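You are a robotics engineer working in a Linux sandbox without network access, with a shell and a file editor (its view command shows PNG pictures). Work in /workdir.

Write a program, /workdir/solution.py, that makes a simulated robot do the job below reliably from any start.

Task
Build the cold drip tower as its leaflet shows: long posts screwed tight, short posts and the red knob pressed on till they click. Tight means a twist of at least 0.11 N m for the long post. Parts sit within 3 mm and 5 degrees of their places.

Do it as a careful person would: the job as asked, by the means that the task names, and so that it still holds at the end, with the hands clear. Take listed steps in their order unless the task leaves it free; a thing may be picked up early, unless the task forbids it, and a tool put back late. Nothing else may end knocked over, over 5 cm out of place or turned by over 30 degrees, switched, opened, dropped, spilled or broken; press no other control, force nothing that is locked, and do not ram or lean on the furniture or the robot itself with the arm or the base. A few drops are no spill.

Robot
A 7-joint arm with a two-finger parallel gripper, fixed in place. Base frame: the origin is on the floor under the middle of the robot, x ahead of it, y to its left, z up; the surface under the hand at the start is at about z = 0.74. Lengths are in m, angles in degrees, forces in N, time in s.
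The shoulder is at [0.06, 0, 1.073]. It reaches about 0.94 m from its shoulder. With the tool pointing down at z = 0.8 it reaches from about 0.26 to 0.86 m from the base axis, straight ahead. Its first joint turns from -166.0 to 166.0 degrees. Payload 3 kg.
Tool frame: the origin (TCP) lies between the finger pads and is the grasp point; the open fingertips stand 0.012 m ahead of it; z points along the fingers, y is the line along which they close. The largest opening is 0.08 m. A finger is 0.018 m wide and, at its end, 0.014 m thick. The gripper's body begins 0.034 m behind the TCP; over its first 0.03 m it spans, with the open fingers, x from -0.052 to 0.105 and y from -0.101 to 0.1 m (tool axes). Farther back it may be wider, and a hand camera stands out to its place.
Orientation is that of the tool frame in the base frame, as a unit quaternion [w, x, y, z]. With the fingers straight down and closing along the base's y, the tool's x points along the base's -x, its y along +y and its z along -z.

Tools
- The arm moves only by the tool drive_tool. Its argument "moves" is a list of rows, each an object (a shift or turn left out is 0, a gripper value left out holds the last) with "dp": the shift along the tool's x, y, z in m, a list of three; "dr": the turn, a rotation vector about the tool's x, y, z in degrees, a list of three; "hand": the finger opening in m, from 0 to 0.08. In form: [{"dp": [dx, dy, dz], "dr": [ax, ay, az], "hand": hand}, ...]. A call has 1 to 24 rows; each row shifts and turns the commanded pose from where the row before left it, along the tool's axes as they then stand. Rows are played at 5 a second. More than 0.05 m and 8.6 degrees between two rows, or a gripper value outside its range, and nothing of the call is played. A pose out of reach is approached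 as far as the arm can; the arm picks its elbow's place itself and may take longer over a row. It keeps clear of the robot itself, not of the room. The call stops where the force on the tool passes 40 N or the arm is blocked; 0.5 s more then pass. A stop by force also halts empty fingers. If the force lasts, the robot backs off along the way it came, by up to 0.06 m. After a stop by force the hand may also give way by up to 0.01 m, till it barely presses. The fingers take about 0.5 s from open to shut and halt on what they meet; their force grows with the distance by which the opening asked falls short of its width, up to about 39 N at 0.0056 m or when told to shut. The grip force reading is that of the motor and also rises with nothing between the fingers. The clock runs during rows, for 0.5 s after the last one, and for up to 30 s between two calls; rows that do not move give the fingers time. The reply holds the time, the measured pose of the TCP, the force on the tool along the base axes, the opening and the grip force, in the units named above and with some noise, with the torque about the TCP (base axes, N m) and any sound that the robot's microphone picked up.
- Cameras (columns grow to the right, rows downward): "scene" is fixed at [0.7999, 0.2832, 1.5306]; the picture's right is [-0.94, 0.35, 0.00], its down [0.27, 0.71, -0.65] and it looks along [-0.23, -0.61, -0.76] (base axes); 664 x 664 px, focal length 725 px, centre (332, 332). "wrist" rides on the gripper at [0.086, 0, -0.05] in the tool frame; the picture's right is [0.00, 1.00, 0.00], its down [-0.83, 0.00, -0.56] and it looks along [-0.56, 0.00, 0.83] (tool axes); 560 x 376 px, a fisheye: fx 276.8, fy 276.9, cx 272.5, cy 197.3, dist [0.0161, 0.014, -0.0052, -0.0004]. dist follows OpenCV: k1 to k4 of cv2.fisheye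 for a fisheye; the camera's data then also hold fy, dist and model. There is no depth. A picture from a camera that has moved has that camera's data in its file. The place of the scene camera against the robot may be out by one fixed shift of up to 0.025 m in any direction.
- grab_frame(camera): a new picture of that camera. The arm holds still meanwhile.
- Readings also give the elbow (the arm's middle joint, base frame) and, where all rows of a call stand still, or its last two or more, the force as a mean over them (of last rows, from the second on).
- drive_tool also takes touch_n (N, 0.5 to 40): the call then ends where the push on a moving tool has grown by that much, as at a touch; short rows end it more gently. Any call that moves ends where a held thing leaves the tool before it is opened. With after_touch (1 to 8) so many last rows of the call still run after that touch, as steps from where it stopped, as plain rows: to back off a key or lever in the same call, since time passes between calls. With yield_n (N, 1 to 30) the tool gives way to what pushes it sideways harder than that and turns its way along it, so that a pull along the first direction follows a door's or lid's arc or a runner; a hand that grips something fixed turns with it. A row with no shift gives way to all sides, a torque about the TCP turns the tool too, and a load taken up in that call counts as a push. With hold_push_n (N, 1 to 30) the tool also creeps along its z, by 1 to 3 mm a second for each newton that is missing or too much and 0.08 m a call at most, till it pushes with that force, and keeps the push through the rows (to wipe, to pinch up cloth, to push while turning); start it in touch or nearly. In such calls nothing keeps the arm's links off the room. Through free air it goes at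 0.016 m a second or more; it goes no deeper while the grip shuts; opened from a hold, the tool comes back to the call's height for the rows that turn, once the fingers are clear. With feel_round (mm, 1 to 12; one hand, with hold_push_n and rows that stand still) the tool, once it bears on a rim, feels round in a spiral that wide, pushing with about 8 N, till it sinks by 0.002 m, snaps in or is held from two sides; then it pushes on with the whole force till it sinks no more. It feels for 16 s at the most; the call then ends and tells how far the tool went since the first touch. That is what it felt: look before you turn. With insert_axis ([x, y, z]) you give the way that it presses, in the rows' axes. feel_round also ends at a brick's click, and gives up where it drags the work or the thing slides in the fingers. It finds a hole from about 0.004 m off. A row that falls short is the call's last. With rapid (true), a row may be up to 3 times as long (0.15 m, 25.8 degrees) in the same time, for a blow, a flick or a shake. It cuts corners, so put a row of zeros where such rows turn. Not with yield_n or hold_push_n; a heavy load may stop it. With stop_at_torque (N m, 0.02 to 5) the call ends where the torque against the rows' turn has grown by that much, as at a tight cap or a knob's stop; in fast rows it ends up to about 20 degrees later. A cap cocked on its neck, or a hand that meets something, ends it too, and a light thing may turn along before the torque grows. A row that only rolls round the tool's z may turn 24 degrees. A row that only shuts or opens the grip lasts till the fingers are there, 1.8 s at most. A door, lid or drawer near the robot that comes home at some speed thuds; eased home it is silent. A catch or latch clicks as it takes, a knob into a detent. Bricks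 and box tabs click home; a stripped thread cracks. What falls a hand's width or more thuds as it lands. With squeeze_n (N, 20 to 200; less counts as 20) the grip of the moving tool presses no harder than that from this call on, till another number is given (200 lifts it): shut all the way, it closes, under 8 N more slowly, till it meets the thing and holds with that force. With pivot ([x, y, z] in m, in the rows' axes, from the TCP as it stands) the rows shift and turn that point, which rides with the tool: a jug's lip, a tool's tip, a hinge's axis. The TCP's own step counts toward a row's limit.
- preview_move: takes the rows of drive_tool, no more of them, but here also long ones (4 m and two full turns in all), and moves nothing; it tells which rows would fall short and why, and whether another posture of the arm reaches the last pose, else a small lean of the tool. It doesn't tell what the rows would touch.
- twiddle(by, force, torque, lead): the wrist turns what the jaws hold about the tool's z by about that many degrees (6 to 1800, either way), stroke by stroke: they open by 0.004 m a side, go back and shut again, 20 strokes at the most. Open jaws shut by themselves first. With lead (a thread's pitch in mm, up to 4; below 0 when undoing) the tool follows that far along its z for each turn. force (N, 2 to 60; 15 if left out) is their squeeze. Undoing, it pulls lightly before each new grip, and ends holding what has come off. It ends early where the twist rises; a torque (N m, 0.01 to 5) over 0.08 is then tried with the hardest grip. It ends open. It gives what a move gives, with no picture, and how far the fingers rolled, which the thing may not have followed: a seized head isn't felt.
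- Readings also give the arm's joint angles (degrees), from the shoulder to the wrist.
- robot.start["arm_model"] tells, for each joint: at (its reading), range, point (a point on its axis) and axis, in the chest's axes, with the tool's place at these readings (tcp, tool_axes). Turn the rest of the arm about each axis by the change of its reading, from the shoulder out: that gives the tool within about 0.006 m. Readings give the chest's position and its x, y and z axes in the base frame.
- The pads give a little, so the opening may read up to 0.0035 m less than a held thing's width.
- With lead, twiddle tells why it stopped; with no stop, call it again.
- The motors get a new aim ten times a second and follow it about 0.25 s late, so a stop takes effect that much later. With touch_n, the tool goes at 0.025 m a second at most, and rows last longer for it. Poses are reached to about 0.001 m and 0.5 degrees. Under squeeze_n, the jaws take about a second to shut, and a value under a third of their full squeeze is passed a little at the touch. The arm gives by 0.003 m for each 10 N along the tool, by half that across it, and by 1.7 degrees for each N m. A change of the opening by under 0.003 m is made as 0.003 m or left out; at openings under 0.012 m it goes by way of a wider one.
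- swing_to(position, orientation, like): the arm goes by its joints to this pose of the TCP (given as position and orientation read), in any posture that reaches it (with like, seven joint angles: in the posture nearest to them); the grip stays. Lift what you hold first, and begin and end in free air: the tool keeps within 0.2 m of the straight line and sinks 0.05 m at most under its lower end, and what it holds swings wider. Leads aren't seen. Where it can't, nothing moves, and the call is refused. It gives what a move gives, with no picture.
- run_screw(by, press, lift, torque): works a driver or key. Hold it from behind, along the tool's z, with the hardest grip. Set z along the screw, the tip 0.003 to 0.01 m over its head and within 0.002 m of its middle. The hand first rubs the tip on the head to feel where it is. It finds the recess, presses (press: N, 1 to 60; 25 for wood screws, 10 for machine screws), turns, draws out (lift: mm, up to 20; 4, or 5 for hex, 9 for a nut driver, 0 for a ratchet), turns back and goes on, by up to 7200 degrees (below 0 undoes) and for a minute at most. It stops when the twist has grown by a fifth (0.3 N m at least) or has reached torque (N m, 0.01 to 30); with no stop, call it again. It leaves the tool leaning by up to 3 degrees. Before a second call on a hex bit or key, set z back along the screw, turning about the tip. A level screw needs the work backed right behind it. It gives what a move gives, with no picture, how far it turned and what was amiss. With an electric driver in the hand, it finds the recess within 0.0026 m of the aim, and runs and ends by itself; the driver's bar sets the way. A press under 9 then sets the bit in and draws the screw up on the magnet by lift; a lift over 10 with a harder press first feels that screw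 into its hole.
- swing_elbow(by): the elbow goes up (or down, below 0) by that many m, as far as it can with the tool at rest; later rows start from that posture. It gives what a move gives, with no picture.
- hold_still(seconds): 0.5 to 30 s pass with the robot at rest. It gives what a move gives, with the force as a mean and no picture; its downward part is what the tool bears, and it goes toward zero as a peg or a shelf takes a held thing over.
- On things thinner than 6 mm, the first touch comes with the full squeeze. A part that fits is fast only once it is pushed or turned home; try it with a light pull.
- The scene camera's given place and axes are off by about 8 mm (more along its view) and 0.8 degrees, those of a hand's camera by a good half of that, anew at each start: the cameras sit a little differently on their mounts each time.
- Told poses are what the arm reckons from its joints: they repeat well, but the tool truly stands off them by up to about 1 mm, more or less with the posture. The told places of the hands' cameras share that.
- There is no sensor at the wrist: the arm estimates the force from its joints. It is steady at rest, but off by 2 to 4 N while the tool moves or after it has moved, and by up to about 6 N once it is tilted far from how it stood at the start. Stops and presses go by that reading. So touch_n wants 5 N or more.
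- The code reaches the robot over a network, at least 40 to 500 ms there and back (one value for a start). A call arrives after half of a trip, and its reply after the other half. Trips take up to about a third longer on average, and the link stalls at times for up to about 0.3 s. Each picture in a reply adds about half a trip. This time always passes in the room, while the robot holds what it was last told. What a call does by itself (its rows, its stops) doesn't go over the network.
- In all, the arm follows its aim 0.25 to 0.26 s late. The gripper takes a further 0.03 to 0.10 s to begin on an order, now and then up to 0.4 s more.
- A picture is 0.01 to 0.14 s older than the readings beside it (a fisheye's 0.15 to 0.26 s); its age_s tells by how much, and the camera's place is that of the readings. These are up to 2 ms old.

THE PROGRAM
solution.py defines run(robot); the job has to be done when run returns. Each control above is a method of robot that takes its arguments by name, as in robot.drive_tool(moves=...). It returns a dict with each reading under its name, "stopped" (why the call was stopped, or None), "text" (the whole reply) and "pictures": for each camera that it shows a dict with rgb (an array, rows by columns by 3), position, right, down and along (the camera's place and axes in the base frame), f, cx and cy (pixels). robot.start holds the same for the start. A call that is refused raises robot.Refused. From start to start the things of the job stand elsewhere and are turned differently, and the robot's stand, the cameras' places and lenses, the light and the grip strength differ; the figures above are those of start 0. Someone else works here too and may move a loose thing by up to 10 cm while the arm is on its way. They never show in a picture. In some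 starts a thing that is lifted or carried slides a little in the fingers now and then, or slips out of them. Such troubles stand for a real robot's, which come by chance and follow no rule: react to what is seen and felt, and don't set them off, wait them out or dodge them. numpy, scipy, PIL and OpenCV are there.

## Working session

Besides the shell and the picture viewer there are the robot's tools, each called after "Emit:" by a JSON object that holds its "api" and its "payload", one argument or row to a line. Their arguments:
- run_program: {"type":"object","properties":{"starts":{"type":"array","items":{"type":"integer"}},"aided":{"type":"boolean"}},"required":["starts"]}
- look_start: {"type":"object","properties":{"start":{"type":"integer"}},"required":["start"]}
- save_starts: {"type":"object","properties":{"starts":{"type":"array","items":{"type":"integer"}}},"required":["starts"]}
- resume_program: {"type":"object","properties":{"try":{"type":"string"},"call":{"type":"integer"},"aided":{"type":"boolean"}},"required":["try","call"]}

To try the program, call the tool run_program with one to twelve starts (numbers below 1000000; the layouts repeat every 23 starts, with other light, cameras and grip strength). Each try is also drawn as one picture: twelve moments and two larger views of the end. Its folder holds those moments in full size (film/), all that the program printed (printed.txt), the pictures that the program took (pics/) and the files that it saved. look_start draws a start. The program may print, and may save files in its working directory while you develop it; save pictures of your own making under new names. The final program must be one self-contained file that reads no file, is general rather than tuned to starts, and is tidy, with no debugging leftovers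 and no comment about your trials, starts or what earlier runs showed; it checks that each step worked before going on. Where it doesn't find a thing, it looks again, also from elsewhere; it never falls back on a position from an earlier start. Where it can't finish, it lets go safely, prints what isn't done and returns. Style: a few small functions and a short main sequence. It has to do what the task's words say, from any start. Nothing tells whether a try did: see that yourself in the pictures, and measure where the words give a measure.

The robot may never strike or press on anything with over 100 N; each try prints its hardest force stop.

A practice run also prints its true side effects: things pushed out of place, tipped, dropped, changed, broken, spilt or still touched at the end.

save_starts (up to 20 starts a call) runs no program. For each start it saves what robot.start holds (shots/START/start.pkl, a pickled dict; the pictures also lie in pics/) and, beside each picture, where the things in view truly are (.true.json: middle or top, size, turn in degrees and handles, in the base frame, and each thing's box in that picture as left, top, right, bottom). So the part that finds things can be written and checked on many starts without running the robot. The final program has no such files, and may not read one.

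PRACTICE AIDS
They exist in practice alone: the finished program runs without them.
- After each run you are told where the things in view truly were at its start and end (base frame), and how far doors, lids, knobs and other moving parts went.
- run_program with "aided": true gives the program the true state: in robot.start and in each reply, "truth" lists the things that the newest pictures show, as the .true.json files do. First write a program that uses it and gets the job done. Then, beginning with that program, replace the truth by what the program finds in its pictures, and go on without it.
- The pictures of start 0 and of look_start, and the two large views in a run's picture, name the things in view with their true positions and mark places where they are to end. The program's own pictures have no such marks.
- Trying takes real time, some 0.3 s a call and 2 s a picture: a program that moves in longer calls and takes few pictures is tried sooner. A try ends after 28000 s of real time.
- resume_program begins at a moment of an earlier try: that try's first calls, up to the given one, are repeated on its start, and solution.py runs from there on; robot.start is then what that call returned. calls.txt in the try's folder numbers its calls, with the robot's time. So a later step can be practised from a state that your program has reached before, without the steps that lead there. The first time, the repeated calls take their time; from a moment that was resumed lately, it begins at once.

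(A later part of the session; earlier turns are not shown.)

```bash
cd /workdir && cat src/e_job.py
```

```text
# ---------------------------------------------------------------- the work place

# Survey poses: azimuth from the middle of the work, reach, height, roll and tilt.
SURVEY = [(-33, 490, 1000, 0, 15), (0, 520, 1000, 0, 15), (30, 530, 1000, 0, 15), (15, 620, 980, 90, 0),
          (30, 700, 1000, 180, 34), (10, 680, 980, 180, 34), (-10, 680, 980, 180, 34), (-30, 700, 1000, 180, 34),
          (-14, 580, 980, 90, 0)]
SURE = 0.2
ORIGIN = Pose(np.zeros(3), np.eye(3))


class Bench:
    """What stands where, and what the hand holds."""

    def __init__(self, robot):
        self.arm = Arm(robot)
        self.loose, self.tower, self.fixed, self.done = [], [], [], []
        self.held = self.grip = self.lost = self.cover = self.tape = self.middle = None
        _S["bench"] = self  #DEV

    def others(self, part=None):
        return [t for t in self.loose + self.tower if t is not part and t is not self.held]

    def movable(self):
        return [t for t in self.loose if t.kind not in ("rod", "stand")]

    def obstacles(self, part=None):
        return self.others(part) + self.fixed + self.arm.bumps

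    def carried(self):
        """Where the held part is."""
        return self.grip.moved_with(ORIGIN, self.arm.pose)

    def tool_for(self, place):
        """The tool pose that brings the held part to the place."""
        rot = place.rot @ self.grip.rot.T
        return Pose(place.pos - rot @ self.grip.pos, rot)

    def go(self, goal):
        points, floor = hand_points(self.arm.width), TABLE + 160
        if self.held:
            points, floor = np.vstack([points, self.grip.points]), TABLE
        self.arm.move(*route(self.arm.pose, goal, points, self.obstacles(), floor), still=3)

    def travel(self, goal):
        """Goes to the pose, and keeps the elbow from drifting aside."""
        self.go(goal)
        if self.arm.elbow_aside() > 25:
            self.arm.call("swing_elbow", by=0.3)
            self.arm.move(goal, still=2)
        if self.arm.elbow_aside() > 40:
            self.go(from_coordinates([azimuth(goal.pos), 590, 1090, 45, 0, 0]))
            self.arm.reset_posture()
            self.go(goal)


def sweep(bench, aside=0):
    """Pictures of the whole table."""
    views = []
    for angle, r, z, roll, tilt in SURVEY:
        angle += bench.middle + aside
        pose = Pose(polar(angle, r, z), frame(angle + roll, tilt))
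        while clearance([pose], hand_points(80), bench.obstacles())[0] < 20:
            pose = within_reach(raised(pose, 20))
        bench.travel(pose)
        views.append(bench.arm.look())
    return views


def look_around(bench, spot, distance, rolls):
    """Pictures of a spot from several sides."""
    views = []
    for roll in rolls:
        axes = [frame(azimuth(spot) + roll + more, tilt) for more in (-30, -15, 0, 15, 30) for tilt in (0, 17, 34, 50)]
        for farther in (0, 50, 110):
            poses = [Pose(spot - rot @ (CAMERA + (distance + farther) * CAMERA_AXIS), rot) for rot in axes]
            pose = best_pose([p for p in poses if wrist_bend(p) > 10], hand_points(bench.arm.width), bench.obstacles(), 15, roll)
            if pose:
                bench.travel(pose)
                views.append(bench.arm.look())
                break
    return views or [bench.arm.look()]


def correct_camera(arm, views, error):
    arm.camera_errors.append(error)
    for view in views:
        view.correct(error)


def find_parts(bench, views):
    """All the parts, and the pictures laid out over the table. Looks again from elsewhere if some are missing."""
    kinds = [kind for kind, look in LOOKS.items() for _ in range(look.count)]
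    for aside in (-12, 12, None):
        overhead = Overhead(views, polar(bench.middle, 600, TABLE), 620)
        fits = find(kinds, overhead, [])
        log("found", [(f.thing.kind, round(f.score, 2)) for f in fits[-4:]])  #DEV
        missing = Counter(kinds) - Counter(fit.thing.kind for fit in fits if fit.score > 0.6 * SURE)
        if not missing:
            return [fit.thing for fit in fits], overhead
        if aside:
            views += sweep(bench, aside)
    raise Trouble(f"not to be seen: {', '.join(missing)}")


def survey(bench):
    """Looks over the table, learns how the camera sits, and finds the parts and what is in the way."""
    scene = bench.arm.robot.start["pictures"]["scene"]
    eye, along = np.array(scene["position"]) * 1000, np.array(scene["along"])
    bench.middle = azimuth(eye + along * (TABLE - eye[2]) / along[2])
    views = sweep(bench)
    pairs = match_features(views)
    correct_camera(bench.arm, views, error_from_features(views, pairs))
    points, miss, sound = intersect(views, pairs, np.zeros(6))
    bench.fixed = find_leaflet(points[sound & (abs(miss) < 0.6) & (points[:, 2] > TABLE + 15)], views)
    parts, overhead = find_parts(bench, views)
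    base, rod = first_of("base", parts), first_of("rod", parts)
    parts.append(examine(Thing("stand", rod.pos - UP * ROD_FOOT), views, parts, 2).thing)
    bench.tower, bench.loose = [base], [part for part in parts if part is not base]
    bench.cover, bench.tape, clutter = find_clutter(overhead, parts + bench.fixed)
    bench.fixed.append(clutter)
    views += look_around(bench, base.middle, 170, (150, 45, -60))
    for reach in (4, 3, 2, 1.5, 1.5):
        correct_camera(bench.arm, views, error_from_edges(views, parts, reach))
    log("camera", np.sum(bench.arm.camera_errors[1:], 0))  #DEV


def first_of(kind, things):
    return next(thing for thing in things if thing.kind == kind)


def notice_moves(bench, view):
    """Follows loose parts that are no longer where they were, as far as the picture shows them."""
    for part in bench.movable():
        others = bench.others(part)
        if length(part.middle - view.eye) > 330 or not view.sees(part.points + UP, others).all():
            continue
        if recognise(part, view, others, 4).score < SURE / 2:
            for fit in find([part.kind], Overhead([view], np.r_[part.pos[:2], TABLE], 140), others):
                log("  NOTICED", part.kind, fit.score, fit.thing.pos - part.pos)  #DEV
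                if fit.score > 1.5 * SURE:
                    part.take_place(fit.thing)


def guesses_on_tower(bench, part, views):
    """Fits for a part that has come down on the tower: on a board, on its top, or askew in its own place."""
    kind, others = part.kind, bench.others(part)
    tops = [board.world(UP * board.solids[0].z1) for board in bench.tower if not board.round]
    fits = [search(kind, Overhead(views, top, 80), others, 4) for top in tops]
    perched = Thing(kind, np.r_[tops[0][:2], max(t.pos[2] + t.height for t in bench.tower)])
    fits.append(settle(examine(perched, views, others, 30, 0), views, others))
    place = place_of(next_step(bench), bench.tower)
    if place.kind == kind:
        tips = [turn(UP * angle) @ [[lean / 4, 0], [0, lean], [lean / 3, 0]] for angle in range(0, 360, 45) for lean in (12, 26)]
        fits.append(best_settled([fit_freely(place.nudged(tip.T.ravel()), views, others) for tip in tips], views, others))
    return fits


def best_guesses(bench, part, views, reach):
    """Where the pictures may show a part that has gone, the likeliest place first."""
    others, spot = bench.others(part), np.r_[part.pos[:2], TABLE]
    fits = [search(part.kind, Overhead(views, spot, reach), others, 6, [bench.cover])]
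    if fits[0].score < 2.5 * SURE:
        guesses = tumbled(part.kind, nearest_views(part, views), others, spot + UP * 140)
        fits.append(best_settled([fit_freely(guess, views, others) for guess in guesses[:16]], views, others))
        fits += guesses_on_tower(bench, part, views)
    log("  AGAIN", part.kind, [(i, round(f.score, 2), f.thing.middle.round(), round(f.thing.lean)) for i, f in enumerate(fits) if f.score > 0.1])  #DEV
    barred = [bench.cover] + [other for other in others if other.kind == part.kind]
    fits = [fit for fit in fits if fit.count > 30 and all(place.distance(fit.thing.middle) > 0 for place in barred)]
    return sorted(fits, key=lambda fit: -fit.score) or [NOTHING]


def look_closer(bench, fits, views, others):
    """Settles between the guesses round the likeliest one, in pictures from nearby."""
    best = fits[0].thing
    close = look_around(bench, best.middle, 170, (170, 70, -40))
    views = close + nearest_views(best, views)[:3 - len(close)]
    guesses = [fit.thing.spun(angle) for fit in fits for angle in (0, 180) if length(fit.thing.middle - best.middle) < 30]
    return best_settled([examine(guess, views, others, 14, 20, 0.35) for guess in guesses], views, others, 0.35)


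def find_again(bench, part):
    """Looks for a part that has gone: near its last place, then all over the table."""
    bench.lost = part
    bench.arm.jaws(80)
    for aside in (None, 0, 14):
        spot = np.r_[part.pos[:2], (TABLE + part.pos[2]) / 2]
        views = look_around(bench, spot, 270, (0, 90, 170)) if aside is None else sweep(bench, aside)
        fit, *_ = fits = best_guesses(bench, part, views, 220 if aside is None else 600)
        if fit.score > SURE / 3 and (fit.score < 2.5 * SURE or fit.thing.lean > 2):
            fit = look_closer(bench, fits, views, bench.others(part))
            log("  CLOSER", fit.score, fit.thing.middle, round(fit.thing.lean))  #DEV
        if fit.score > 1.25 * SURE:
            bench.lost = None
            return part.take_place(fit.thing)
    raise Trouble(f"the {part.kind} is not to be seen")


# ---------------------------------------------------------------- taking and putting down

# Where each kind is held: the height of the grasp point above its foot, and its width there.
GRIPS = {
    "coaster": (15.8, 54), "carafe": (42, 54), "collar": (18, 46), "long post": (97, 22),
    "large shelf": (14.5, 43.6), "amber glass": (48, 54.2), "filter": (45, 7.8), "spreader": (19.5, 54.2),
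    "short post": (58, 15.2), "small shelf": (14.5, 24.8), "blue glass": (48, 58), "rod": (66, 7.2),
    "lid": (19.5, 57.8), "knob": (15, 21),
}
LOWER_GRIPS = {"long post": [45, 14], "short post": [22, 7], "rod": [20]}
TILTS = (0, 10, 20, 30, 40, 48, 54, -12, -18, -23, -28)


def fingertip_drop(tilt):
    return abs(frame(0, tilt)[2]) @ [9, 0, 12]


def grasp_poses(part, tilts, foot=0.0):
    """Tool poses that hold a part from its upper side. A shelf is held between its hole and an edge."""
    height, width = GRIPS[part.kind]
    if part.round:
        outward = heading(part.local(2 * part.pos - [*SHOULDER[:2], part.pos[2]]))
        spots = [(np.zeros(3), outward + roll) for roll in (*range(-165, 196, 15), 188, 201)]
    else:
        out = [0, part.solids[0].hx - width / 2, 0]
        spots = [(turn(UP * side) @ out, side + flip) for side in (0, 90, 180, 270) for flip in (0, 180)]
    return [Pose(part.world(spot + UP * max(height, foot + 2 + fingertip_drop(tilt))), part.rot @ frame(yaw, tilt))
            for (spot, yaw), tilt in product(spots, tilts)]


def lying_grasps(part, skews):
    """Tool poses that hold a toppled part. Gripped askew, it turns into line as the fingers shut."""
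    fingers, yaw = skin(hand_shape(opening_for(part))[2:], 30), heading(part.rot[:, 2])
    spots = part.world(np.outer([5 + 0.75 * GRIPS[part.kind][0]] + LOWER_GRIPS.get(part.kind, []), UP))
    poses, floor = [], max(TABLE, part.bottom) + 0.3
    tilts, rolls = (-35, -16, 0, 16, 30, 46, 54, 66), (0, -12, 12, -30, 30)
    for spot, flip, tilt, roll, skew in product(spots, (0, 180), tilts, rolls, skews):
        sideways = turn(turn(UP * (yaw + skew))[:, 0] * roll)
        rot = sideways @ frame(yaw + skew + flip, tilt)
        lift = max(3, (floor - spot[2] - (fingers @ rot[2]).min()) / sideways[2, 2])
        if lift < fingertip_drop(tilt) - 2.5:
            poses.append(Pose(spot + lift * sideways[:, 2], rot))
    return poses


def lined_up(part, pose):
    """Where the part is once the fingers have shut on it in that pose."""
    if abs(pose.rot[:, 1] @ part.rot[:, 2]) < 0.05:
        return part.at(part.pos)
    skew = (heading(pose.rot[:, 1]) - heading(part.rot[:, 2])) % 180 - 90
    return part.moved_with(pose, Pose(pose.pos, turn(UP * skew) @ pose.rot))


def lean_left(grip):
    """How far a part in that grip still leans when the hand has turned as far as the table lets it."""
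    tilt, height = heading([-grip.rot[2, 2], grip.rot[0, 2]]), grip.local(ORIGIN.pos)[2]
    return np.clip(tilt, -20 - 0.42 * height, min(76, 48 + 0.6 * height)) - tilt


def can_stand(grip):
    return abs(lean_left(grip)) < min(30, 60 * grip.radius / grip.height)


def opening_for(part, skew=0.0):
    return min(80, GRIPS[part.kind][1] + (14 + 0.6 * skew if part.fallen else 10))


def widest_opening(part, pose, obstacles):
    """The opening to come down with: wider than it has to be, if the fingers have room for that."""
    least = opening_for(part, length(turn_between(part.rot, lined_up(part, pose).rot)))
    wider = [] if part.fallen else [least + 12, least + 6]
    return next((opening for opening in wider if clearance([pose], hand_points(opening), obstacles)[0] > 5), least)


def choose_grasp(part, obstacles, least=3):
    """The best pose to take the part in: with the hand upright if there is room for that."""
    points = hand_points(opening_for(part))
    if part.inverted:
        return best_pose(grasp_poses(part.flipped(), (-22, -28, 54), part.solids[0].z0), points, obstacles, least)
    if not part.fallen or part.kind not in TOPPLED:
        pose = part.lean < 35 and best_pose(grasp_poses(part, TILTS[:1]), points, obstacles, max(least, 5))
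        return pose or best_pose(grasp_poses(part, TILTS), points, obstacles, least)
    pose = best_pose([p for p in lying_grasps(part, [0]) if can_stand(part.moved_with(p, ORIGIN))], points, obstacles, least)
    for skew in (0, 15, 30, 42):
        poses = [] if pose else lying_grasps(part, {-skew, skew})
        poses = [p for p in poses if all(o.distance(lined_up(part, p).points).min() > -3 for o in obstacles)]
        pose = pose or best_pose(poses, hand_points(opening_for(part, skew)), obstacles, least)
    return pose


def push_start(part, way, obstacles):
    """The pose from which the shut fingers can push the part that way: at its middle, or else near an end."""
    axes, points = turn(UP * heading(way)), hand_points(0)
    ahead, aside, _ = (part.points @ axes).T
    for y in aside.min() + np.ptp(aside) * np.array([0.5, 0.12, 0.88]):
        tip = axes @ [ahead[abs(aside - y) < 12].min() - 20, y, part.bottom + 3]
        hands = [(frame(azimuth(tip) + roll, tilt), fingertip_drop(tilt)) for roll in range(-105, 196, 15) for tilt in TILTS]
        poses = [Pose(tip + np.r_[-8 * rot[:2, 2], drop], rot) for rot, drop in hands]
        for share in (0, 1, 0.33, 0.67):
            later = [Pose(pose.pos + share * way, pose.rot) for pose in poses]
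            poses = poses and list(compress(poses, (clearance(later, points, obstacles) > 1) & list(map(reachable, later))))
        pose = best_pose(poses, points, obstacles + [part], 1)
        if pose:
            return pose
    return None


def rake(bench, part):
    """Pushes a part that the fingers cannot get round toward more open ground, and finds it again."""
    def room(way, share):
        return min(obstacle.distance(part.points + share * way).min() for obstacle in obstacles)

    arm, obstacles = bench.arm, bench.obstacles(part)
    ways = [turn(UP * (heading(part.rot[:, 2]) + angle))[:, 0] * 85 for angle in range(0, 360, 10)]
    ways = [way for way in ways if min(room(way, share) for share in (0.2, 0.45, 0.7)) > min(0, room(way, 0)) - 2]
    for way in sorted(ways, key=lambda way: 0.2 * length(part.pos + way - SHOULDER) - room(way, 0.7)):
        pose = push_start(part, way, obstacles)
        if pose:
            log("RAKE", part.kind, way, to_coordinates(pose), best_pose.gap)  #DEV
            bench.travel(raised(pose, 60))
            arm.jaws(0)
            arm.feel_to(pose, 7)
            arm.feel_to(Pose(arm.pose.pos + way, pose.rot), 7)
            arm.move(Pose(arm.pose.pos - way / 20, pose.rot), Pose(arm.pose.pos - way / 20 + UP * 60, pose.rot), step=12)
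            part.take_place(part.at(part.pos + 0.7 * way))
            return find_again(bench, part)
    raise Trouble(f"the hand cannot get at the {part.kind}")


def make_room(bench, part):
    """Moves aside loose parts, or else this one, until the hand can get at it; gives the pose to take it in."""
    movable = [t for t in bench.movable() if t is not part]
    for _ in range(5):
        pose = choose_grasp(part, bench.obstacles(part))
        if pose:
            return pose
        pose = choose_grasp(part, [t for t in bench.obstacles(part) if t not in movable], 0.5)
        way = [raised(pose, by) for by in (0, 30, 70)] if pose else []
        blockers = [t for t in movable if way and clearance(way, hand_points(opening_for(part)), [t]).min() < 3]
        if pose and not blockers:
            return pose
        blocker = next((t for t in blockers if choose_grasp(t, bench.obstacles(t))), None)
        if blocker:
            log("ROOM for", part.kind)  #DEV
            take(bench, blocker)
            set_down(bench, part)
        else:
            rake(bench, part)
    raise Trouble(f"the hand cannot get at the {part.kind}")


def hover_over(bench, part):
    """Brings the open hand over the part, wherever that now is; gives the pose to take it in."""
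    for _ in range(4):
        pose = make_room(bench, part)
        log("take", part.kind, to_coordinates(pose), best_pose.gap)  #DEV
        bench.travel(raised(pose, 60))
        bench.arm.jaws(widest_opening(part, pose, bench.obstacles(part)))
        view = bench.arm.look()
        fit, before = recognise(part, view, bench.others()), part.at(part.pos)
        log("  seen", fit.score, fit.thing.pos - part.pos)  #DEV
        notice_moves(bench, view)
        if fit.score > SURE:
            hand = view.hand.at(*pose).moved_with(before, fit.thing)
            part.take_place(fit.thing)
            if clearance([hand], hand_points(bench.arm.width), bench.obstacles(part))[0] > 0:
                return Pose(hand.pos, hand.rot)
        elif length(part.pos - before.pos) < 1:
            find_again(bench, part)
    raise Trouble(f"the {part.kind} does not stay where it was seen")


def take(bench, part):
    """Grips the part, measures how it sits between the fingers, and lifts it."""
    arm, pose = bench.arm, hover_over(bench, part)
    arm.move(raised(pose, max(25, part.points[:, 2].max() + 18 - pose.pos[2])), step=20)
    arm.follow(way_between(arm.pose, pose, 5.0) + [pose] * 2, touch_n=7)
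    fit = recognise(part, arm.look(), bench.others(), 3)
    log("  at", arm.pose.pos - pose.pos, fit.score, (fit.thing.pos - part.pos) @ pose.rot)  #DEV
    if length(arm.pose.pos - pose.pos) > 4 or fit.score < SURE / 2:
        raise Trouble(f"the {part.kind} did not come between the fingers")
    arm.jaws(0)
    if not by_its_body(part, arm):
        raise Trouble(f"the fingers did not shut on the {part.kind}")
    fit = refine(lined_up(part, pose), [arm.look()], [], (1.5, 1.5, 0.05, 0.01, 0.01, 3), (7, 5, 4, 3, 2, 2))
    log("  shut", fit.score, (fit.thing.middle - part.middle) @ pose.rot)  #DEV
    bench.held, bench.grip = part, fit.thing.moved_with(arm.pose, ORIGIN)
    arm.move(raised(arm.pose, 45), step=15)
    if not by_its_body(part, arm):
        measure_grip(bench, arm.look())


def holds(bench):
    return bench.held and bench.arm.width > 3


def by_its_body(part, arm):
    """Whether the fingers span the part where they should; a post that slips may be caught by its pin."""
    return -5.5 < arm.width - GRIPS[part.kind][1] < 3


def check_grip(bench):
    if not holds(bench):
        raise Trouble(f"the {bench.held.kind} has slipped from the fingers")


def measure_grip(bench, view):
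    """Finds in the picture how the held part now sits between the fingers: it may have slid down, or swung."""
    check_grip(bench)
    held, tool = bench.carried(), bench.arm.pose
    drops = np.outer(np.arange(GRIPS[held.kind][0] - 14 - held.height, 4, 0.5), UP)
    swung = [held.moved_with(tool, Pose(tool.pos, tool.rot @ turn([0, a, 0]))) for a in range(-24, 25, 2)]
    guesses = held, slide([held], [view], [], drops), slide(swung, [view], [], lattice(14, 1.0, *tool.rot.T[::2]))
    fits = [refine(guess, [view], [], (0.15, 0.15, 3, 0.01, 0.01, 1), (4, 3, 2, 2)) for guess in guesses]
    best = np.argmax([fit.score - doubt for fit, doubt in zip(fits, (0, 0.01, 0.18))])
    log("  SLID" if best else "  grip", *[f.score for f in fits], fits[best].thing.middle - held.middle)  #DEV
    bench.grip = fits[best].thing.moved_with(tool, ORIGIN)


def bring(bench, places, above, carrier=None):
    """Carries the held part to above the first of the places that suits the hand; gives that place, turned to suit."""
    for place in places:
        turned = [place.spun(angle) for angle in range(0, 360, 15 if place.round else 90)]
        pose = best_pose([bench.tool_for(p) for p in turned], hand_points(bench.arm.width + 10), bench.obstacles(carrier), 0)
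        if pose:
            log("bring", to_coordinates(pose), best_pose.gap)  #DEV
            bench.travel(raised(pose, above))
            return bench.grip.moved_with(ORIGIN, pose)
    raise Trouble(f"the hand cannot bring the {bench.held.kind} to its place")


def draw_back(arm, kind):
    """Opens the fingers a little and draws the hand up."""
    arm.jaws(13 if kind == "filter" else GRIPS[kind][1] + 12)
    arm.move(within_reach(raised(arm.pose, 24)), step=8)
    arm.move(within_reach(raised(arm.pose, 36)), step=20, still=3)


def let_go(bench):
    part, bench.held = bench.held, None
    part.take_place(bench.carried())
    draw_back(bench.arm, part.kind)


def free_spots(bench, part, shunned):
    """Bare places on the table, the best first: clear of the tower, of the shunned part, and of the arm's way to far parts."""
    def lane(thing, r):
        return length(spots - np.linspace(thing.pos, polar(azimuth(thing.pos), r, TABLE), 6)[:, None]).min(0)

    spots = np.array([polar(bench.middle + a, r, TABLE + 10) for a in range(-54, 55, 2) for r in range(430, 760, 15)])
    far = [t for t in bench.others(part) if t is shunned or length(t.pos[:2] - SHOULDER[:2]) > 800]
    room = np.min([bench.cover.distance(spots) + 20, bench.tape.distance(spots) + 20, lane(bench.tower[0], 900) - 130]
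                  + [lane(t, min(650, length(t.pos[:2] - SHOULDER[:2]))) - 80 for t in far]
                  + [t.distance(spots) for t in bench.obstacles(part)], 0) - part.radius - 40 * part.fallen
    merit = np.minimum(room, 60) - 0.04 * length(spots - part.pos)
    log("  spot room", room[merit.argmax()])  #DEV
    return spots[np.argsort(-merit)[:200:10]] - UP * 10


def resting_places(bench, shunned):
    """Places to leave the held part: standing, leaning so that it drops on its foot, or else on its side."""
    part, grip = bench.held, bench.grip
    turned = turn(np.clip(lean_left(grip), -95, 95) * grip.rot[1])
    shape = part.at(np.zeros(3), turned if can_stand(grip) or part.inverted else part.rot)
    return [shape.at(spot - np.r_[shape.middle[:2], shape.bottom]) for spot in free_spots(bench, part, shunned)]


def set_down(bench, shunned=None):
    """Puts the held part on a free spot of the table, or the rod in its stand."""
    arm, part = bench.arm, bench.held
    stand = first_of("stand", bench.loose) if part.kind == "rod" and can_stand(bench.grip) else None
    places, above = ([Thing("rod", stand.pos + UP * ROD_FOOT)], 30) if stand else (resting_places(bench, shunned), 12)
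    place = bring(bench, places, above + 13, stand)
    measure_grip(bench, arm.look())
    arm.move(raised(bench.tool_for(place), above), step=5)
    arm.feel_to(raised(bench.tool_for(place), -8))
    log("  down", bench.carried().pos - place.pos)  #DEV
    let_go(bench)
    if 1 < place.lean < 45:
        place = Thing(part.kind, np.r_[place.pos[:2], TABLE])
    fit = recognise(place, arm.look(), bench.others(part))
    log("  set", fit.score, fit.thing.pos - place.pos)  #DEV
    part.take_place(fit.thing)
    if fit.score < SURE:
        find_again(bench, part)
```

```bash
cd /workdir && cat src/f_build.py; cat dev/build.py dev/ed.py dev/m21.py dev/m22.py
```

```text
# ---------------------------------------------------------------- the tower

# The leaflet's steps: the part, what it goes on, where on that, and how far it goes in.
Step = namedtuple("Step", "kind carrier offset depth")
STEPS = [
    Step("coaster", "base", (0, 0, 22), 14),
    Step("carafe", "base", (0, 0, 30), 6),
    Step("collar", "carafe", (0, 0, 54), 6),
    *[Step("long post", "base", (x, y, 22), 11) for x, y in LONG_AT],
    Step("large shelf", "base", (0, 0, 127), 14),
    Step("amber glass", "large shelf", (0, 0, -10), 20),
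    Step("filter", "amber glass", (0, 0, 4), 52),
    Step("spreader", "amber glass", (0, 0, 50), 6),
    *[Step("short post", "large shelf", (x, y, 10), 11) for x, y in SHORT_AT],
    Step("small shelf", "large shelf", (0, 0, 74), 14),
    Step("blue glass", "small shelf", (0, 0, -6), 16),
    Step("rod", "blue glass", (0, 0, 4.3), 52),
    Step("lid", "blue glass", (0, 0, 50), 24),
    Step("knob", "rod", (0, 0, 61.7), 9),
]
# How far above its place a part may still be once it is in: a thread or a snap holds it up, or the ring stops the fingers.
SLACK = {"coaster": 13.8, "long post": 6.5, "short post": 5, "knob": 4.5}


def place_of(step, tower):
    return Thing(step.kind, first_of(step.carrier, tower).world(step.offset), tower[0].rot)


def next_step(bench):
    return STEPS[len(bench.tower) - 1]


def follow_tower(bench, view):
    """Brings the tower's place up to date from its topmost board; tells whether the picture shows it there."""
    board = [part for part in bench.tower if not part.round][-1]
    others = bench.others(board) + ([bench.carried()] if bench.held else [])
    fit = refine(board, [view], neighbours(board, others), (2, 2, 0.01, 0.01, 0.01, 1), (4, 3, 2, 2))
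    wide = examine(board, [view], others, 9, 9, 0.5)
    fit = wide if wide.score > fit.score + 0.05 else fit
    log("  tower", fit.score, fit.thing.pos[:2] - board.pos[:2], turn_between(board.rot, fit.thing.rot)[2])  #DEV
    if fit.score > 1.5 * SURE:
        shift_tower(bench, board.at(board.pos), fit.thing)
    return fit.score > 1.5 * SURE


def shift_tower(bench, old, new):
    for part in bench.tower:
        part.take_place(part.moved_with(old, new))


def find_tower(bench):
    """Looks for the tower from several sides."""
    base = bench.tower[0]
    views = look_around(bench, (base.pos + bench.tower[-1].pos) / 2, 270, (-45, 45, 135))
    overhead = Overhead(views, base.pos, 200)
    fit = max((examine(guess, views, bench.others(base), 9) for guess in [base] + overhead.standing("base")[:3]),
              key=lambda f: f.score)
    log("  TOWER AGAIN", fit.score, fit.thing.pos - base.pos)  #DEV
    if fit.score < SURE:
        raise Trouble("the base is not to be seen")
    spin = (turn_between(base.rot, fit.thing.rot)[2] + 45) % 90 - 45
    shift_tower(bench, base.at(base.pos), Pose(fit.thing.pos, base.rot @ turn(UP * spin)))


def fetch(bench, kind):
    """Takes a part of that kind with the hand upright; what can only be had aslant is first moved to a free spot."""
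    def awkwardness(part):
        pose = choose_grasp(part, bench.obstacles(part))
        if bench.tower[0].distance(np.r_[part.middle[:2], TABLE]) < 0:
            return -99
        return tilt_of(pose) - min(20, *clearance([pose], hand_points(40), bench.obstacles(part))) if pose else 99

    part = min((part for part in bench.loose if part.kind == kind), key=awkwardness)
    for _ in range(4):
        take(bench, part)
        if bench.grip.lean > 177 and by_its_body(part, bench.arm):
            return part
        set_down(bench)
    raise Trouble(f"the {kind} cannot be taken upright")


def rod_aside(bench, view):
    """How far the top of the rod stands aside; it has some play in its seat."""
    top, others = tip_of(first_of("rod", bench.tower)), [bench.carried()]
    near, wide = (refine(slide([top], [view], others, lattice(reach, 0.4, *LEVEL)), [view], others) for reach in (1.3, 10))
    fit = wide if wide.score > near.score + 0.08 else near
    log("  rod top", near.score, wide.score, fit.thing.pos - top.pos)  #DEV
    return (fit.thing.pos - top.pos) * (fit.score > 1.5 * SURE)


def aim(bench, step):
    """Holds the part over its place and measures both in one picture; gives the place, and how far aside to enter."""
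    carrier, on_rod = first_of(step.carrier, bench.tower), step.kind in ("lid", "knob")
    place = bring(bench, [place_of(step, bench.tower)], step.depth + 20 + 22 * on_rod, carrier)
    view, before = bench.arm.look(), carrier.at(carrier.pos)
    measure_grip(bench, view)
    if bench.grip.lean < (177 if step.kind in FASTEN else 168) or not by_its_body(bench.held, bench.arm):
        raise Trouble(f"the {step.kind} hangs badly in the fingers")
    if not follow_tower(bench, view):
        raise Trouble("the tower is not where it was")
    if carrier.round:
        others = bench.others(carrier) + [bench.carried()]
        fit = refine(carrier, [view], others, (0.3, 0.3, 0.01, 0.01, 0.01, 0.01), (3, 2, 2))
        log("  carrier", fit.score, fit.thing.pos[:2] - carrier.pos[:2])  #DEV
        carrier.take_place(fit.thing)
    return place.moved_with(before, carrier), rod_aside(bench, view) if on_rod else np.zeros(3)


def insert(bench, step, place, aside):
    """Lowers the held part into its place; if it stops short, pushes a little harder and then feels round."""
    def seated():
        log("  down", bench.carried().pos - place.pos)  #DEV
        return arm.clicked or bench.carried().pos[2] - place.pos[2] < SLACK.get(step.kind, 3.3)

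    arm, arm.clicked = bench.arm, False
    entry = place.at(place.pos + aside * (step.depth + 16) / (step.depth + 8))
    arm.move(raised(bench.tool_for(entry), step.depth + 8), step=4)
    for force in (6, 8):
        arm.feel_to(Pose(arm.pose.pos + place.pos - bench.carried().pos - UP * 8, arm.pose.rot), force)
        check_grip(bench)
        if seated():
            return
    log("  FELT")  #DEV
    arm.follow([arm.pose] * 5, hold_push_n=8, feel_round=3)
    check_grip(bench)
    if not seated():
        raise Trouble(f"the {step.kind} does not go into its place")


def screw_tight(arm, place):
    """Turns a long post till it holds against the twist asked; tells whether it did."""
    for _ in range(4):
        arm.call("twiddle", by=1440, force=15, torque=0.16, lead=1.0)
        log("  rolled", arm.reply.get("fingers rolled"))  #DEV
        if "torque asked" in (arm.reply["stopped"] or ""):
            return True
    return False


def press_home(arm, place):
    """Presses a part on by its sides and, failing that, with the fingertips on its top; tells whether it clicked."""
    if not arm.clicked:
        arm.feel_to(raised(arm.pose, -24), 28)
    if not arm.clicked:
        top = place.solids[0].z1 if place.kind == "short post" else place.height
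        arm.jaws(GRIPS[place.kind][1] + 10)
        arm.move(Pose(place.pos + UP * (top + 19), arm.pose.rot), step=6, still=2)
        arm.jaws(9)
        arm.feel_to(raised(arm.pose, -28), 35)
        log("  TOP PRESS")  #DEV
        arm.move(raised(arm.pose, 6))
    return arm.clicked


FASTEN = {"long post": screw_tight, "short post": press_home, "knob": press_home}


def matches(part, place):
    askew = 0 if part.round else abs((turn_between(place.rot, part.rot)[2] + 45) % 90 - 45)
    return length(part.middle - place.middle) < 3 and max(part.lean, askew) < 5


def sits(bench, step, part, views):
    """Whether the pictures show the part in its place."""
    place, carrier = place_of(step, bench.tower), first_of(step.carrier, bench.tower)
    others = [other for other in bench.others(part) if other is not carrier]
    fit = refine(place, views, others, (1, 1, 0.3, 0.5, 0.5, 1), (4, 3, 2, 2))
    log("  placed", fit.score, fit.thing.middle - place.middle, fit.thing.lean)  #DEV
    part.take_place(place)
    return fit.score > SURE and matches(fit.thing, place)


def confirm(bench, step, part):
    """Checks that the part sits in its place: in one picture, or in doubt from all round."""
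    view = bench.arm.look()
    follow_tower(bench, view)
    if not sits(bench, step, part, [view]):
        log("  DOUBT")  #DEV
        bench.arm.jaws(80)
        return sits(bench, step, part, look_around(bench, part.middle, 150, (-60, 45, 150)))
    return True


def recover(bench):
    """After a mishap: stands a part that is still held on the table, or finds the one that fell."""
    arm = bench.arm
    if holds(bench):
        arm.move(within_reach(raised(arm.pose, 70)), step=10)
        set_down(bench)
        find_tower(bench)
    elif bench.held:
        bench.lost = bench.held
        let_go(bench)
    else:
        arm.jaws(max(30, arm.width + 8))
        arm.move(within_reach(raised(arm.pose, 70)), step=15)
    if bench.lost:
        find_again(bench, bench.lost)


def clear_way(bench):
    """Moves aside the parts that would be hard to get at by their turn, unless the next few steps make that easier."""
    tower = list(bench.tower)
    for step in STEPS[len(tower) - 1:]:
        tower.append(place_of(step, tower))
    order = [part.kind for part in tower]

    def grasp_after(part, count):
        waiting = [t for t in bench.loose if t is not part and t.kind not in order[:count]]
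        return choose_grasp(part, tower[:count] + waiting + bench.fixed, 8)

    for part in sorted(bench.movable(), key=lambda t: -t.height):
        its_turn = order.index(part.kind) + LOOKS[part.kind].count - 1
        late = grasp_after(part, its_turn)
        if late and tilt_of(late) < 25:
            continue
        now = choose_grasp(part, bench.obstacles(part), 8)
        if late and (not now or tilt_of(now) > tilt_of(late) - 15):
            continue
        if now or not grasp_after(part, min(its_turn, len(bench.tower) + 4)):
            log("CLEAR", part.kind)  #DEV
            take(bench, part)
            set_down(bench)


def mount(bench, step):
    """One step of the leaflet. A part counts to the tower as soon as it is in, so that nothing fast is pulled at."""
    place = place_of(step, bench.tower)
    part = next((t for t in bench.loose if t.kind == step.kind and matches(t, place)), None)
    if part is None or step.kind in FASTEN:
        part = fetch(bench, step.kind)
        place, aside = aim(bench, step)
        insert(bench, step, place, aside)
    bench.loose.remove(part)
    bench.tower.append(part)
    part.take_place(place)
    bench.held = None
    fast = step.kind in FASTEN and FASTEN[step.kind](bench.arm, place)
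    draw_back(bench.arm, step.kind)
    if not confirm(bench, step, part) and not fast:
        bench.loose.append(bench.tower.pop())
        find_again(bench, part)
        raise Trouble(f"the {step.kind} did not stay in its place")
    if fast or step.kind not in FASTEN:
        bench.done.append(step)


def attempt(bench, action, *arguments):
    """Does the action and tells whether it worked; after a mishap it frees the hand again."""
    try:
        action(bench, *arguments)
        return True
    except Trouble as trouble:
        log("  TROUBLE", trouble)  #DEV
        print(f"A mishap: {trouble}.")
    if action is not recover and not any(attempt(bench, recover) for _ in range(3)):
        raise Trouble("a mishap could not be made good")
    return False


def build(bench):
    """Goes through the leaflet; a step that goes wrong is begun afresh."""
    tries = Counter()
    while len(bench.tower) <= len(STEPS):
        step = next_step(bench)
        save_state(bench, step.kind)  #DEV
        tries[step] += 1
        if tries[step] > 7:
            raise Trouble(f"the {step.kind} could not be put in")
        if tries[step] == 1 and len(bench.tower) in (1, 4, 8, 12) and not attempt(bench, clear_way):
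            attempt(bench, clear_way)
        attempt(bench, mount, step)


def stand_back(bench):
    """Lowers what is still held till it bears, lets go, and takes the hand away from the work."""
    arm = bench.arm
    with suppress(Trouble):
        if holds(bench):
            arm.feel_to(Pose(np.r_[arm.pose.pos[:2], TABLE], arm.pose.rot))
            let_go(bench)
        bench.travel(Pose(polar(bench.middle, 370, 1080), frame(bench.middle)))


def run(robot):
    bench = Bench(robot)
    if STATE: globals()["survey"] = lambda b: (load_state(b, STATE), b.done.extend(STEPS[:len(b.tower) - 1]))  #DEV
    try:
        survey(bench)
        build(bench)
    except Trouble as trouble:
        print(f"Stopped, as {trouble}.")
    save_state(bench, "end")  #DEV
    stand_back(bench)
    left = [step.kind for step in STEPS if step not in bench.done]
    print(f"Not done: {', '.join(left)}." if left else "The tower is built.")
"""build.py final | build.py main.py [state file]"""
import sys, glob, base64, zlib
src=''.join(open(f).read() for f in sorted(glob.glob('/workdir/src/[a-y]_*.py')))
if sys.argv[1]=='final':
    src=''.join(l for l in src.splitlines(True) if '#DEV' not in l)
else:
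    src+=open('/workdir/dev/log.py').read()
    src+='STATE = %r\n'%(base64.b64encode(zlib.compress(open(sys.argv[2],'rb').read())) if len(sys.argv)>2 else None)
    if sys.argv[1]!='dev': src+=open(sys.argv[1]).read()
compile(src,'solution.py','exec'); open('/workdir/solution.py','w').write(src); print(src.count('\n'),'lines')
def sub(f,a,b):
    import glob
    f=glob.glob('/workdir/src/'+f+'_*.py')[0]; s=open(f).read(); assert s.count(a)==1,(f,a,s.count(a)); open(f,'w').write(s.replace(a,b))
def redo(f,name,new):
    """replace a top-level def"""
    import glob,re
    f=glob.glob('/workdir/src/'+f+'_*.py')[0]; s=open(f).read()
    m=re.search(r'^(def|class) '+name+r'\b.*?(?=\n\n\n|\n?\Z)',s,re.S|re.M); assert m,name
    open(f,'w').write(s[:m.start()]+new.strip('\n')+s[m.end():] if new else s[:m.start()-3]+s[m.end():])
def run(robot):
    bench = Bench(robot); arm = bench.arm
    survey(bench)
    rng = np.random.default_rng(int(abs(bench.tower[0].pos[0]) // 5))
    def drop(bench, kind):
        part = fetch(bench, kind)
        spot = free_spots(bench, part, None)[int(rng.integers(6))]
        lean = 0 if kind == 'rod' else 25 if 'post' in kind else 55
        rot = frame(azimuth(spot) + rng.uniform(20, 190), lean)
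        low = (bench.grip.points @ rot[2]).min()
        bench.travel(Pose(spot + UP * (rng.uniform(20, 50) - low), rot))
        arm.jaws(80); arm.move(raised(arm.pose, 60)); log('DROPPED', kind)
        part.take_place(bench.carried()); bench.held = None
        find_again(bench, part)
        save_state(bench, kind)
        for _ in range(3):
            if part.lean > 3:
                log('RIGHT', kind, 'heading', (heading(part.rot[:, 2]) - azimuth(part.pos)) % 360)
                take(bench, part); set_down(bench)
        log('RESULT', kind, part.lean)
    for kind in rng.permutation(['long post', 'short post', 'rod', 'knob', 'blue glass', 'amber glass', 'carafe', 'filter']):
        try:
            attempt(bench, drop, str(kind))
        except Trouble as t:
            log('FATAL', t); bench.held = None; arm.jaws(80)

_go, _dropped = Bench.go, set(range(16))
def _drop_go(self, goal):
    n = len(self.tower)
    if self.held and n not in _dropped and length(goal.pos[:2] - self.tower[0].pos[:2]) < 90:
        _dropped.add(n)
        rng = np.random.default_rng(int(abs(self.tower[0].pos[0]) * 10) + n)
        if n not in (5, 6, 13, 14):
            pts = np.vstack([hand_points(self.arm.width), self.grip.points])
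            r = route(self.arm.pose, goal, pts, self.obstacles(), TABLE)
            way = [p for a, b in zip([self.arm.pose] + r, r) for p in way_between(a, b, 8)]
            d = rng.uniform(0, 80)
            k = next(i for i, p in enumerate(way) if length(p.pos[:2] - goal.pos[:2]) < d + 1)
            self.arm.move(*way[:k:4], way[k]); self.arm.jaws(self.arm.width + 20)
            self.arm.move(raised(self.arm.pose, 15), still=3); self.arm.width = 0
            log('DROPPED', self.held.kind, round(d))
            raise Trouble('test release')
    _go(self, goal)
Bench.go = _drop_go
```

```bash
cd /workdir && ls dev runs | tr '\n' ' '; echo; grep -n "RAKE\|TROUBLE\|forearm" runs/026_start15/printed.txt | cut -c1-260 | head -40; cat dev/log.py; cat dev/joints.py; cat dev/t11.py; cat dev/ep.py; cat dev/k.sh
```

```text
dev: build.py cal0.py common.py crop.py dims.py ed.py ep.py fitdims.py fixst.py joints.py k.sh l.sh leaf.py leaf2.py lib0.py lib1.py log.py m1.py m20.py m21.py m22.py m23.py mont.py show.py slips.py t1.py t10.py t11.py t12.py t13.py t14.py t2.py t3.py t4.py t5.py t6.py t7.py t8.py t9.py top.py v.py vv.py why.py  runs: 003_start1 004_start17 004_start8 005_start11 005_start17 005_start8 006_start1 006_start6 006_start9 007_start23 007_start25 007_start28 007_start30 007_start35 007_start37 007_start41 007_start43 008_start0 009_start0 010_start0 011_start0 012_start0 013_start0 014_start0 015_start20 015_start5 015_start7 016_start7 017_start1 017_start12 017_start18 017_start2 017_start20 017_start3 017_start5 017_start7 018_start1 018_start12 018_start18 018_start2 018_start20 018_start5 019_start22 019_start3 019_start4 020_start1 020_start102 020_start105 020_start12 020_start2 020_start20 021_start102 021_start106 021_start107 021_start108 022_start102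 022_start106 022_start107 022_start108 023_start1 023_start102 023_start12 023_start6 023_start8 023_start9 024_start108 025_start108 026_start11 026_start14 026_start15 026_start17 026_start19 026_start8 

import pickle as _pk, time as _tm
np.set_printoptions(suppress=True, linewidth=200, precision=1)
_S = dict(n=0, calls=0, bench=None, t0=_tm.time())
def log(*a):
    with open('log.txt', 'a') as f: print(*[round(float(x), 2) if isinstance(x, (float, np.floating)) else x for x in a], file=f)
def log_call(arm, control, args):
    _S['calls'] += 1; r = arm.reply; args = {k: v for k, v in args.items() if k != 'squeeze_n'}
    with open('full.txt', 'a') as f: print('#', _S['calls'], control, {k: (len(v) if k == 'moves' else v) for k, v in args.items()}, '\n', r['text'], file=f)
    if r['stopped'] or control != 'drive_tool' or len(args) > 1 or 'hand' in args['moves'][0] or 'heard' in r:
        log('    #%d t%.0f' % (_S['calls'], r['time_s']), control[:5], {k: (len(v) if k == 'moves' else v) for k, v in args.items()}, arm.pose.pos, 'F', r['wrist_force'], 'w', arm.width, r.get('heard', '').upper(), (r['stopped'] or '')[:150])
def _th(ts): return [(t.kind, t.pos.copy(), t.rot.copy()) for t in ts]
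def log_view(v):
    _S['calls'] += 1; b = _S['bench']
    d = dict(rgb=cv2.imencode('.png', v.rgb)[1], focal=v.focal, centre=v.centre, lens=v.lens, eye=v.eye, axes=v.axes, tool=(v.hand.pos, v.hand.rot), width=b.arm.width,
             loose=_th(t for t in b.loose if t is not b.held), tower=_th(b.tower), held=_th([b.carried()] if b.held else []))
    _pk.dump(d, open('v%03d.pk' % _S['n'], 'wb')); log('    view', _S['n']); _S['n'] += 1
def _pp(c): return (np.packbits(c.gaps == 0), c.gaps.shape, c.corner, c.top)
def _up(d):
    bits, shape, corner, top = d; c = Patches.__new__(Patches)
    c.gaps = cv2.distanceTransform(1 - np.unpackbits(bits)[:shape[0] * shape[1]].reshape(shape), cv2.DIST_L2, 5) * 2.5; c.corner, c.top = corner, top
    return c
def save_state(b, tag):
    if b.cover is None: return
    d = dict(loose=_th(b.loose), tower=_th(b.tower), fixed=[(t.kind, t.pos, t.rot, [tuple(s) for s in t.solids]) for t in b.fixed[:-1]], middle=b.middle, errors=b.arm.camera_errors,
             cover=_pp(b.cover), tape=_pp(b.tape), clutter=_pp(b.fixed[-1]), calls=_S['calls'])
    _pk.dump(d, open('s%03d.st' % _S['calls'], 'wb')); log('== STATE call', _S['calls'], tag, 'real %.0f' % (_tm.time() - _S['t0']))
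def load_state(b, blob):
    import base64, zlib
    d = _pk.loads(zlib.decompress(base64.b64decode(blob))) if isinstance(blob, bytes) else blob
    b.loose, b.tower = [Thing(*t) for t in d['loose']], [Thing(*t) for t in d['tower']]
    b.fixed = [Thing(k, p, r, [Solid(*s) for s in ss]) for k, p, r, ss in d['fixed']] + [_up(d['clutter'])]
    b.middle, b.arm.camera_errors, b.cover = d['middle'], d['errors'], _up(d['cover'])
    _S['calls'] = d['calls']; b.tape = _up(d.get('tape', d['cover']))
import sys,re
t=open(f'/workdir/runs/{sys.argv[1]}/full.txt').read()
a,b=int(sys.argv[2]),int(sys.argv[3])
for blk in t.split('\n# ')[1:]:
    n=int(blk.split()[0])
    if a<=n<=b:
        g=lambda k:(re.search(k+r': (.*)',blk) or [0,''])[1]
        print(n,blk.split()[1][:7],g('\nposition'),g('joint angles'),g('elbow'),g('wrist_force'),(re.search(r'(stopped|out of reach).*',blk) or [''])[0][:120])
from common import *
for st in sys.argv[1:]:
    b=fake_bench(st)
    def stop(*a): raise Trouble('would go')
    b.travel=stop
    for p in [t for t in b.loose if t.fallen]:
        t0=time.time(); g=choose_grasp(p,b.obstacles(p)); print(st,p.middle,heading(p.rot[:,2]),g and (to_coordinates(g),best_pose.gap),round(time.time()-t0,1))
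        try: rake(b,p)
        except Trouble as e: print(e,round(time.time()-t0,1))
"""ep.py run,kind,far-view,close-view ...: replay find_again"""
from common import *
import common
def ep(r,kind,far,close,n=3):
    d=rundir(r); b=fake_bench(sorted(glob.glob(d+'/s*.st'))[0]); vs=[load_view(d,far+i) for i in range(n)]
    b.loose,b.tower=vs[0].loose,vs[0].tower; part=max((t for t in b.loose if t.kind==kind),key=lambda t:t.pos[2]); t0=time.time()
    fit,*_=fits=best_guesses(b,part,vs,220 if n<5 else 600); others=b.others(part)
    if close and fit.thing:
        views=[load_view(d,close+i) for i in range(3)]; common.look_around=lambda *a:views
        fit=look_closer(b,fits,vs,others)
        print('   closer',round(fit.score,2),fit.thing.middle,round(fit.thing.lean),'colour',round(colour_match(fit.thing,views,others),2),'t',round(time.time()-t0))
    return b,part,fit
if __name__=='__main__':
    for a in sys.argv[1:]:
        r,k,*f=a.split(','); print(a); ep(r,k,*map(int,f))
#!/bin/bash
# k.sh run: key events with the number of the last view
awk '/^    view/{v=$2;next} /== STATE/{s=$4;next} /TROUBLE|FELT|SLID|AGAIN|CLOSER|DOUBT|NOTICED|CLEAR|ROOM|RAKE|TOP PRESS|DROPPED|swing \{.position/{print "s" s, "v" v, $0}' $(ls -d /workdir/runs/*$1 | tail -1)/log.txt | grep -v "test release" | sed -E 's/array//g; s/ +/ /g; s/\.([],])/\1/g' | cut -c1-${2:-190}
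```

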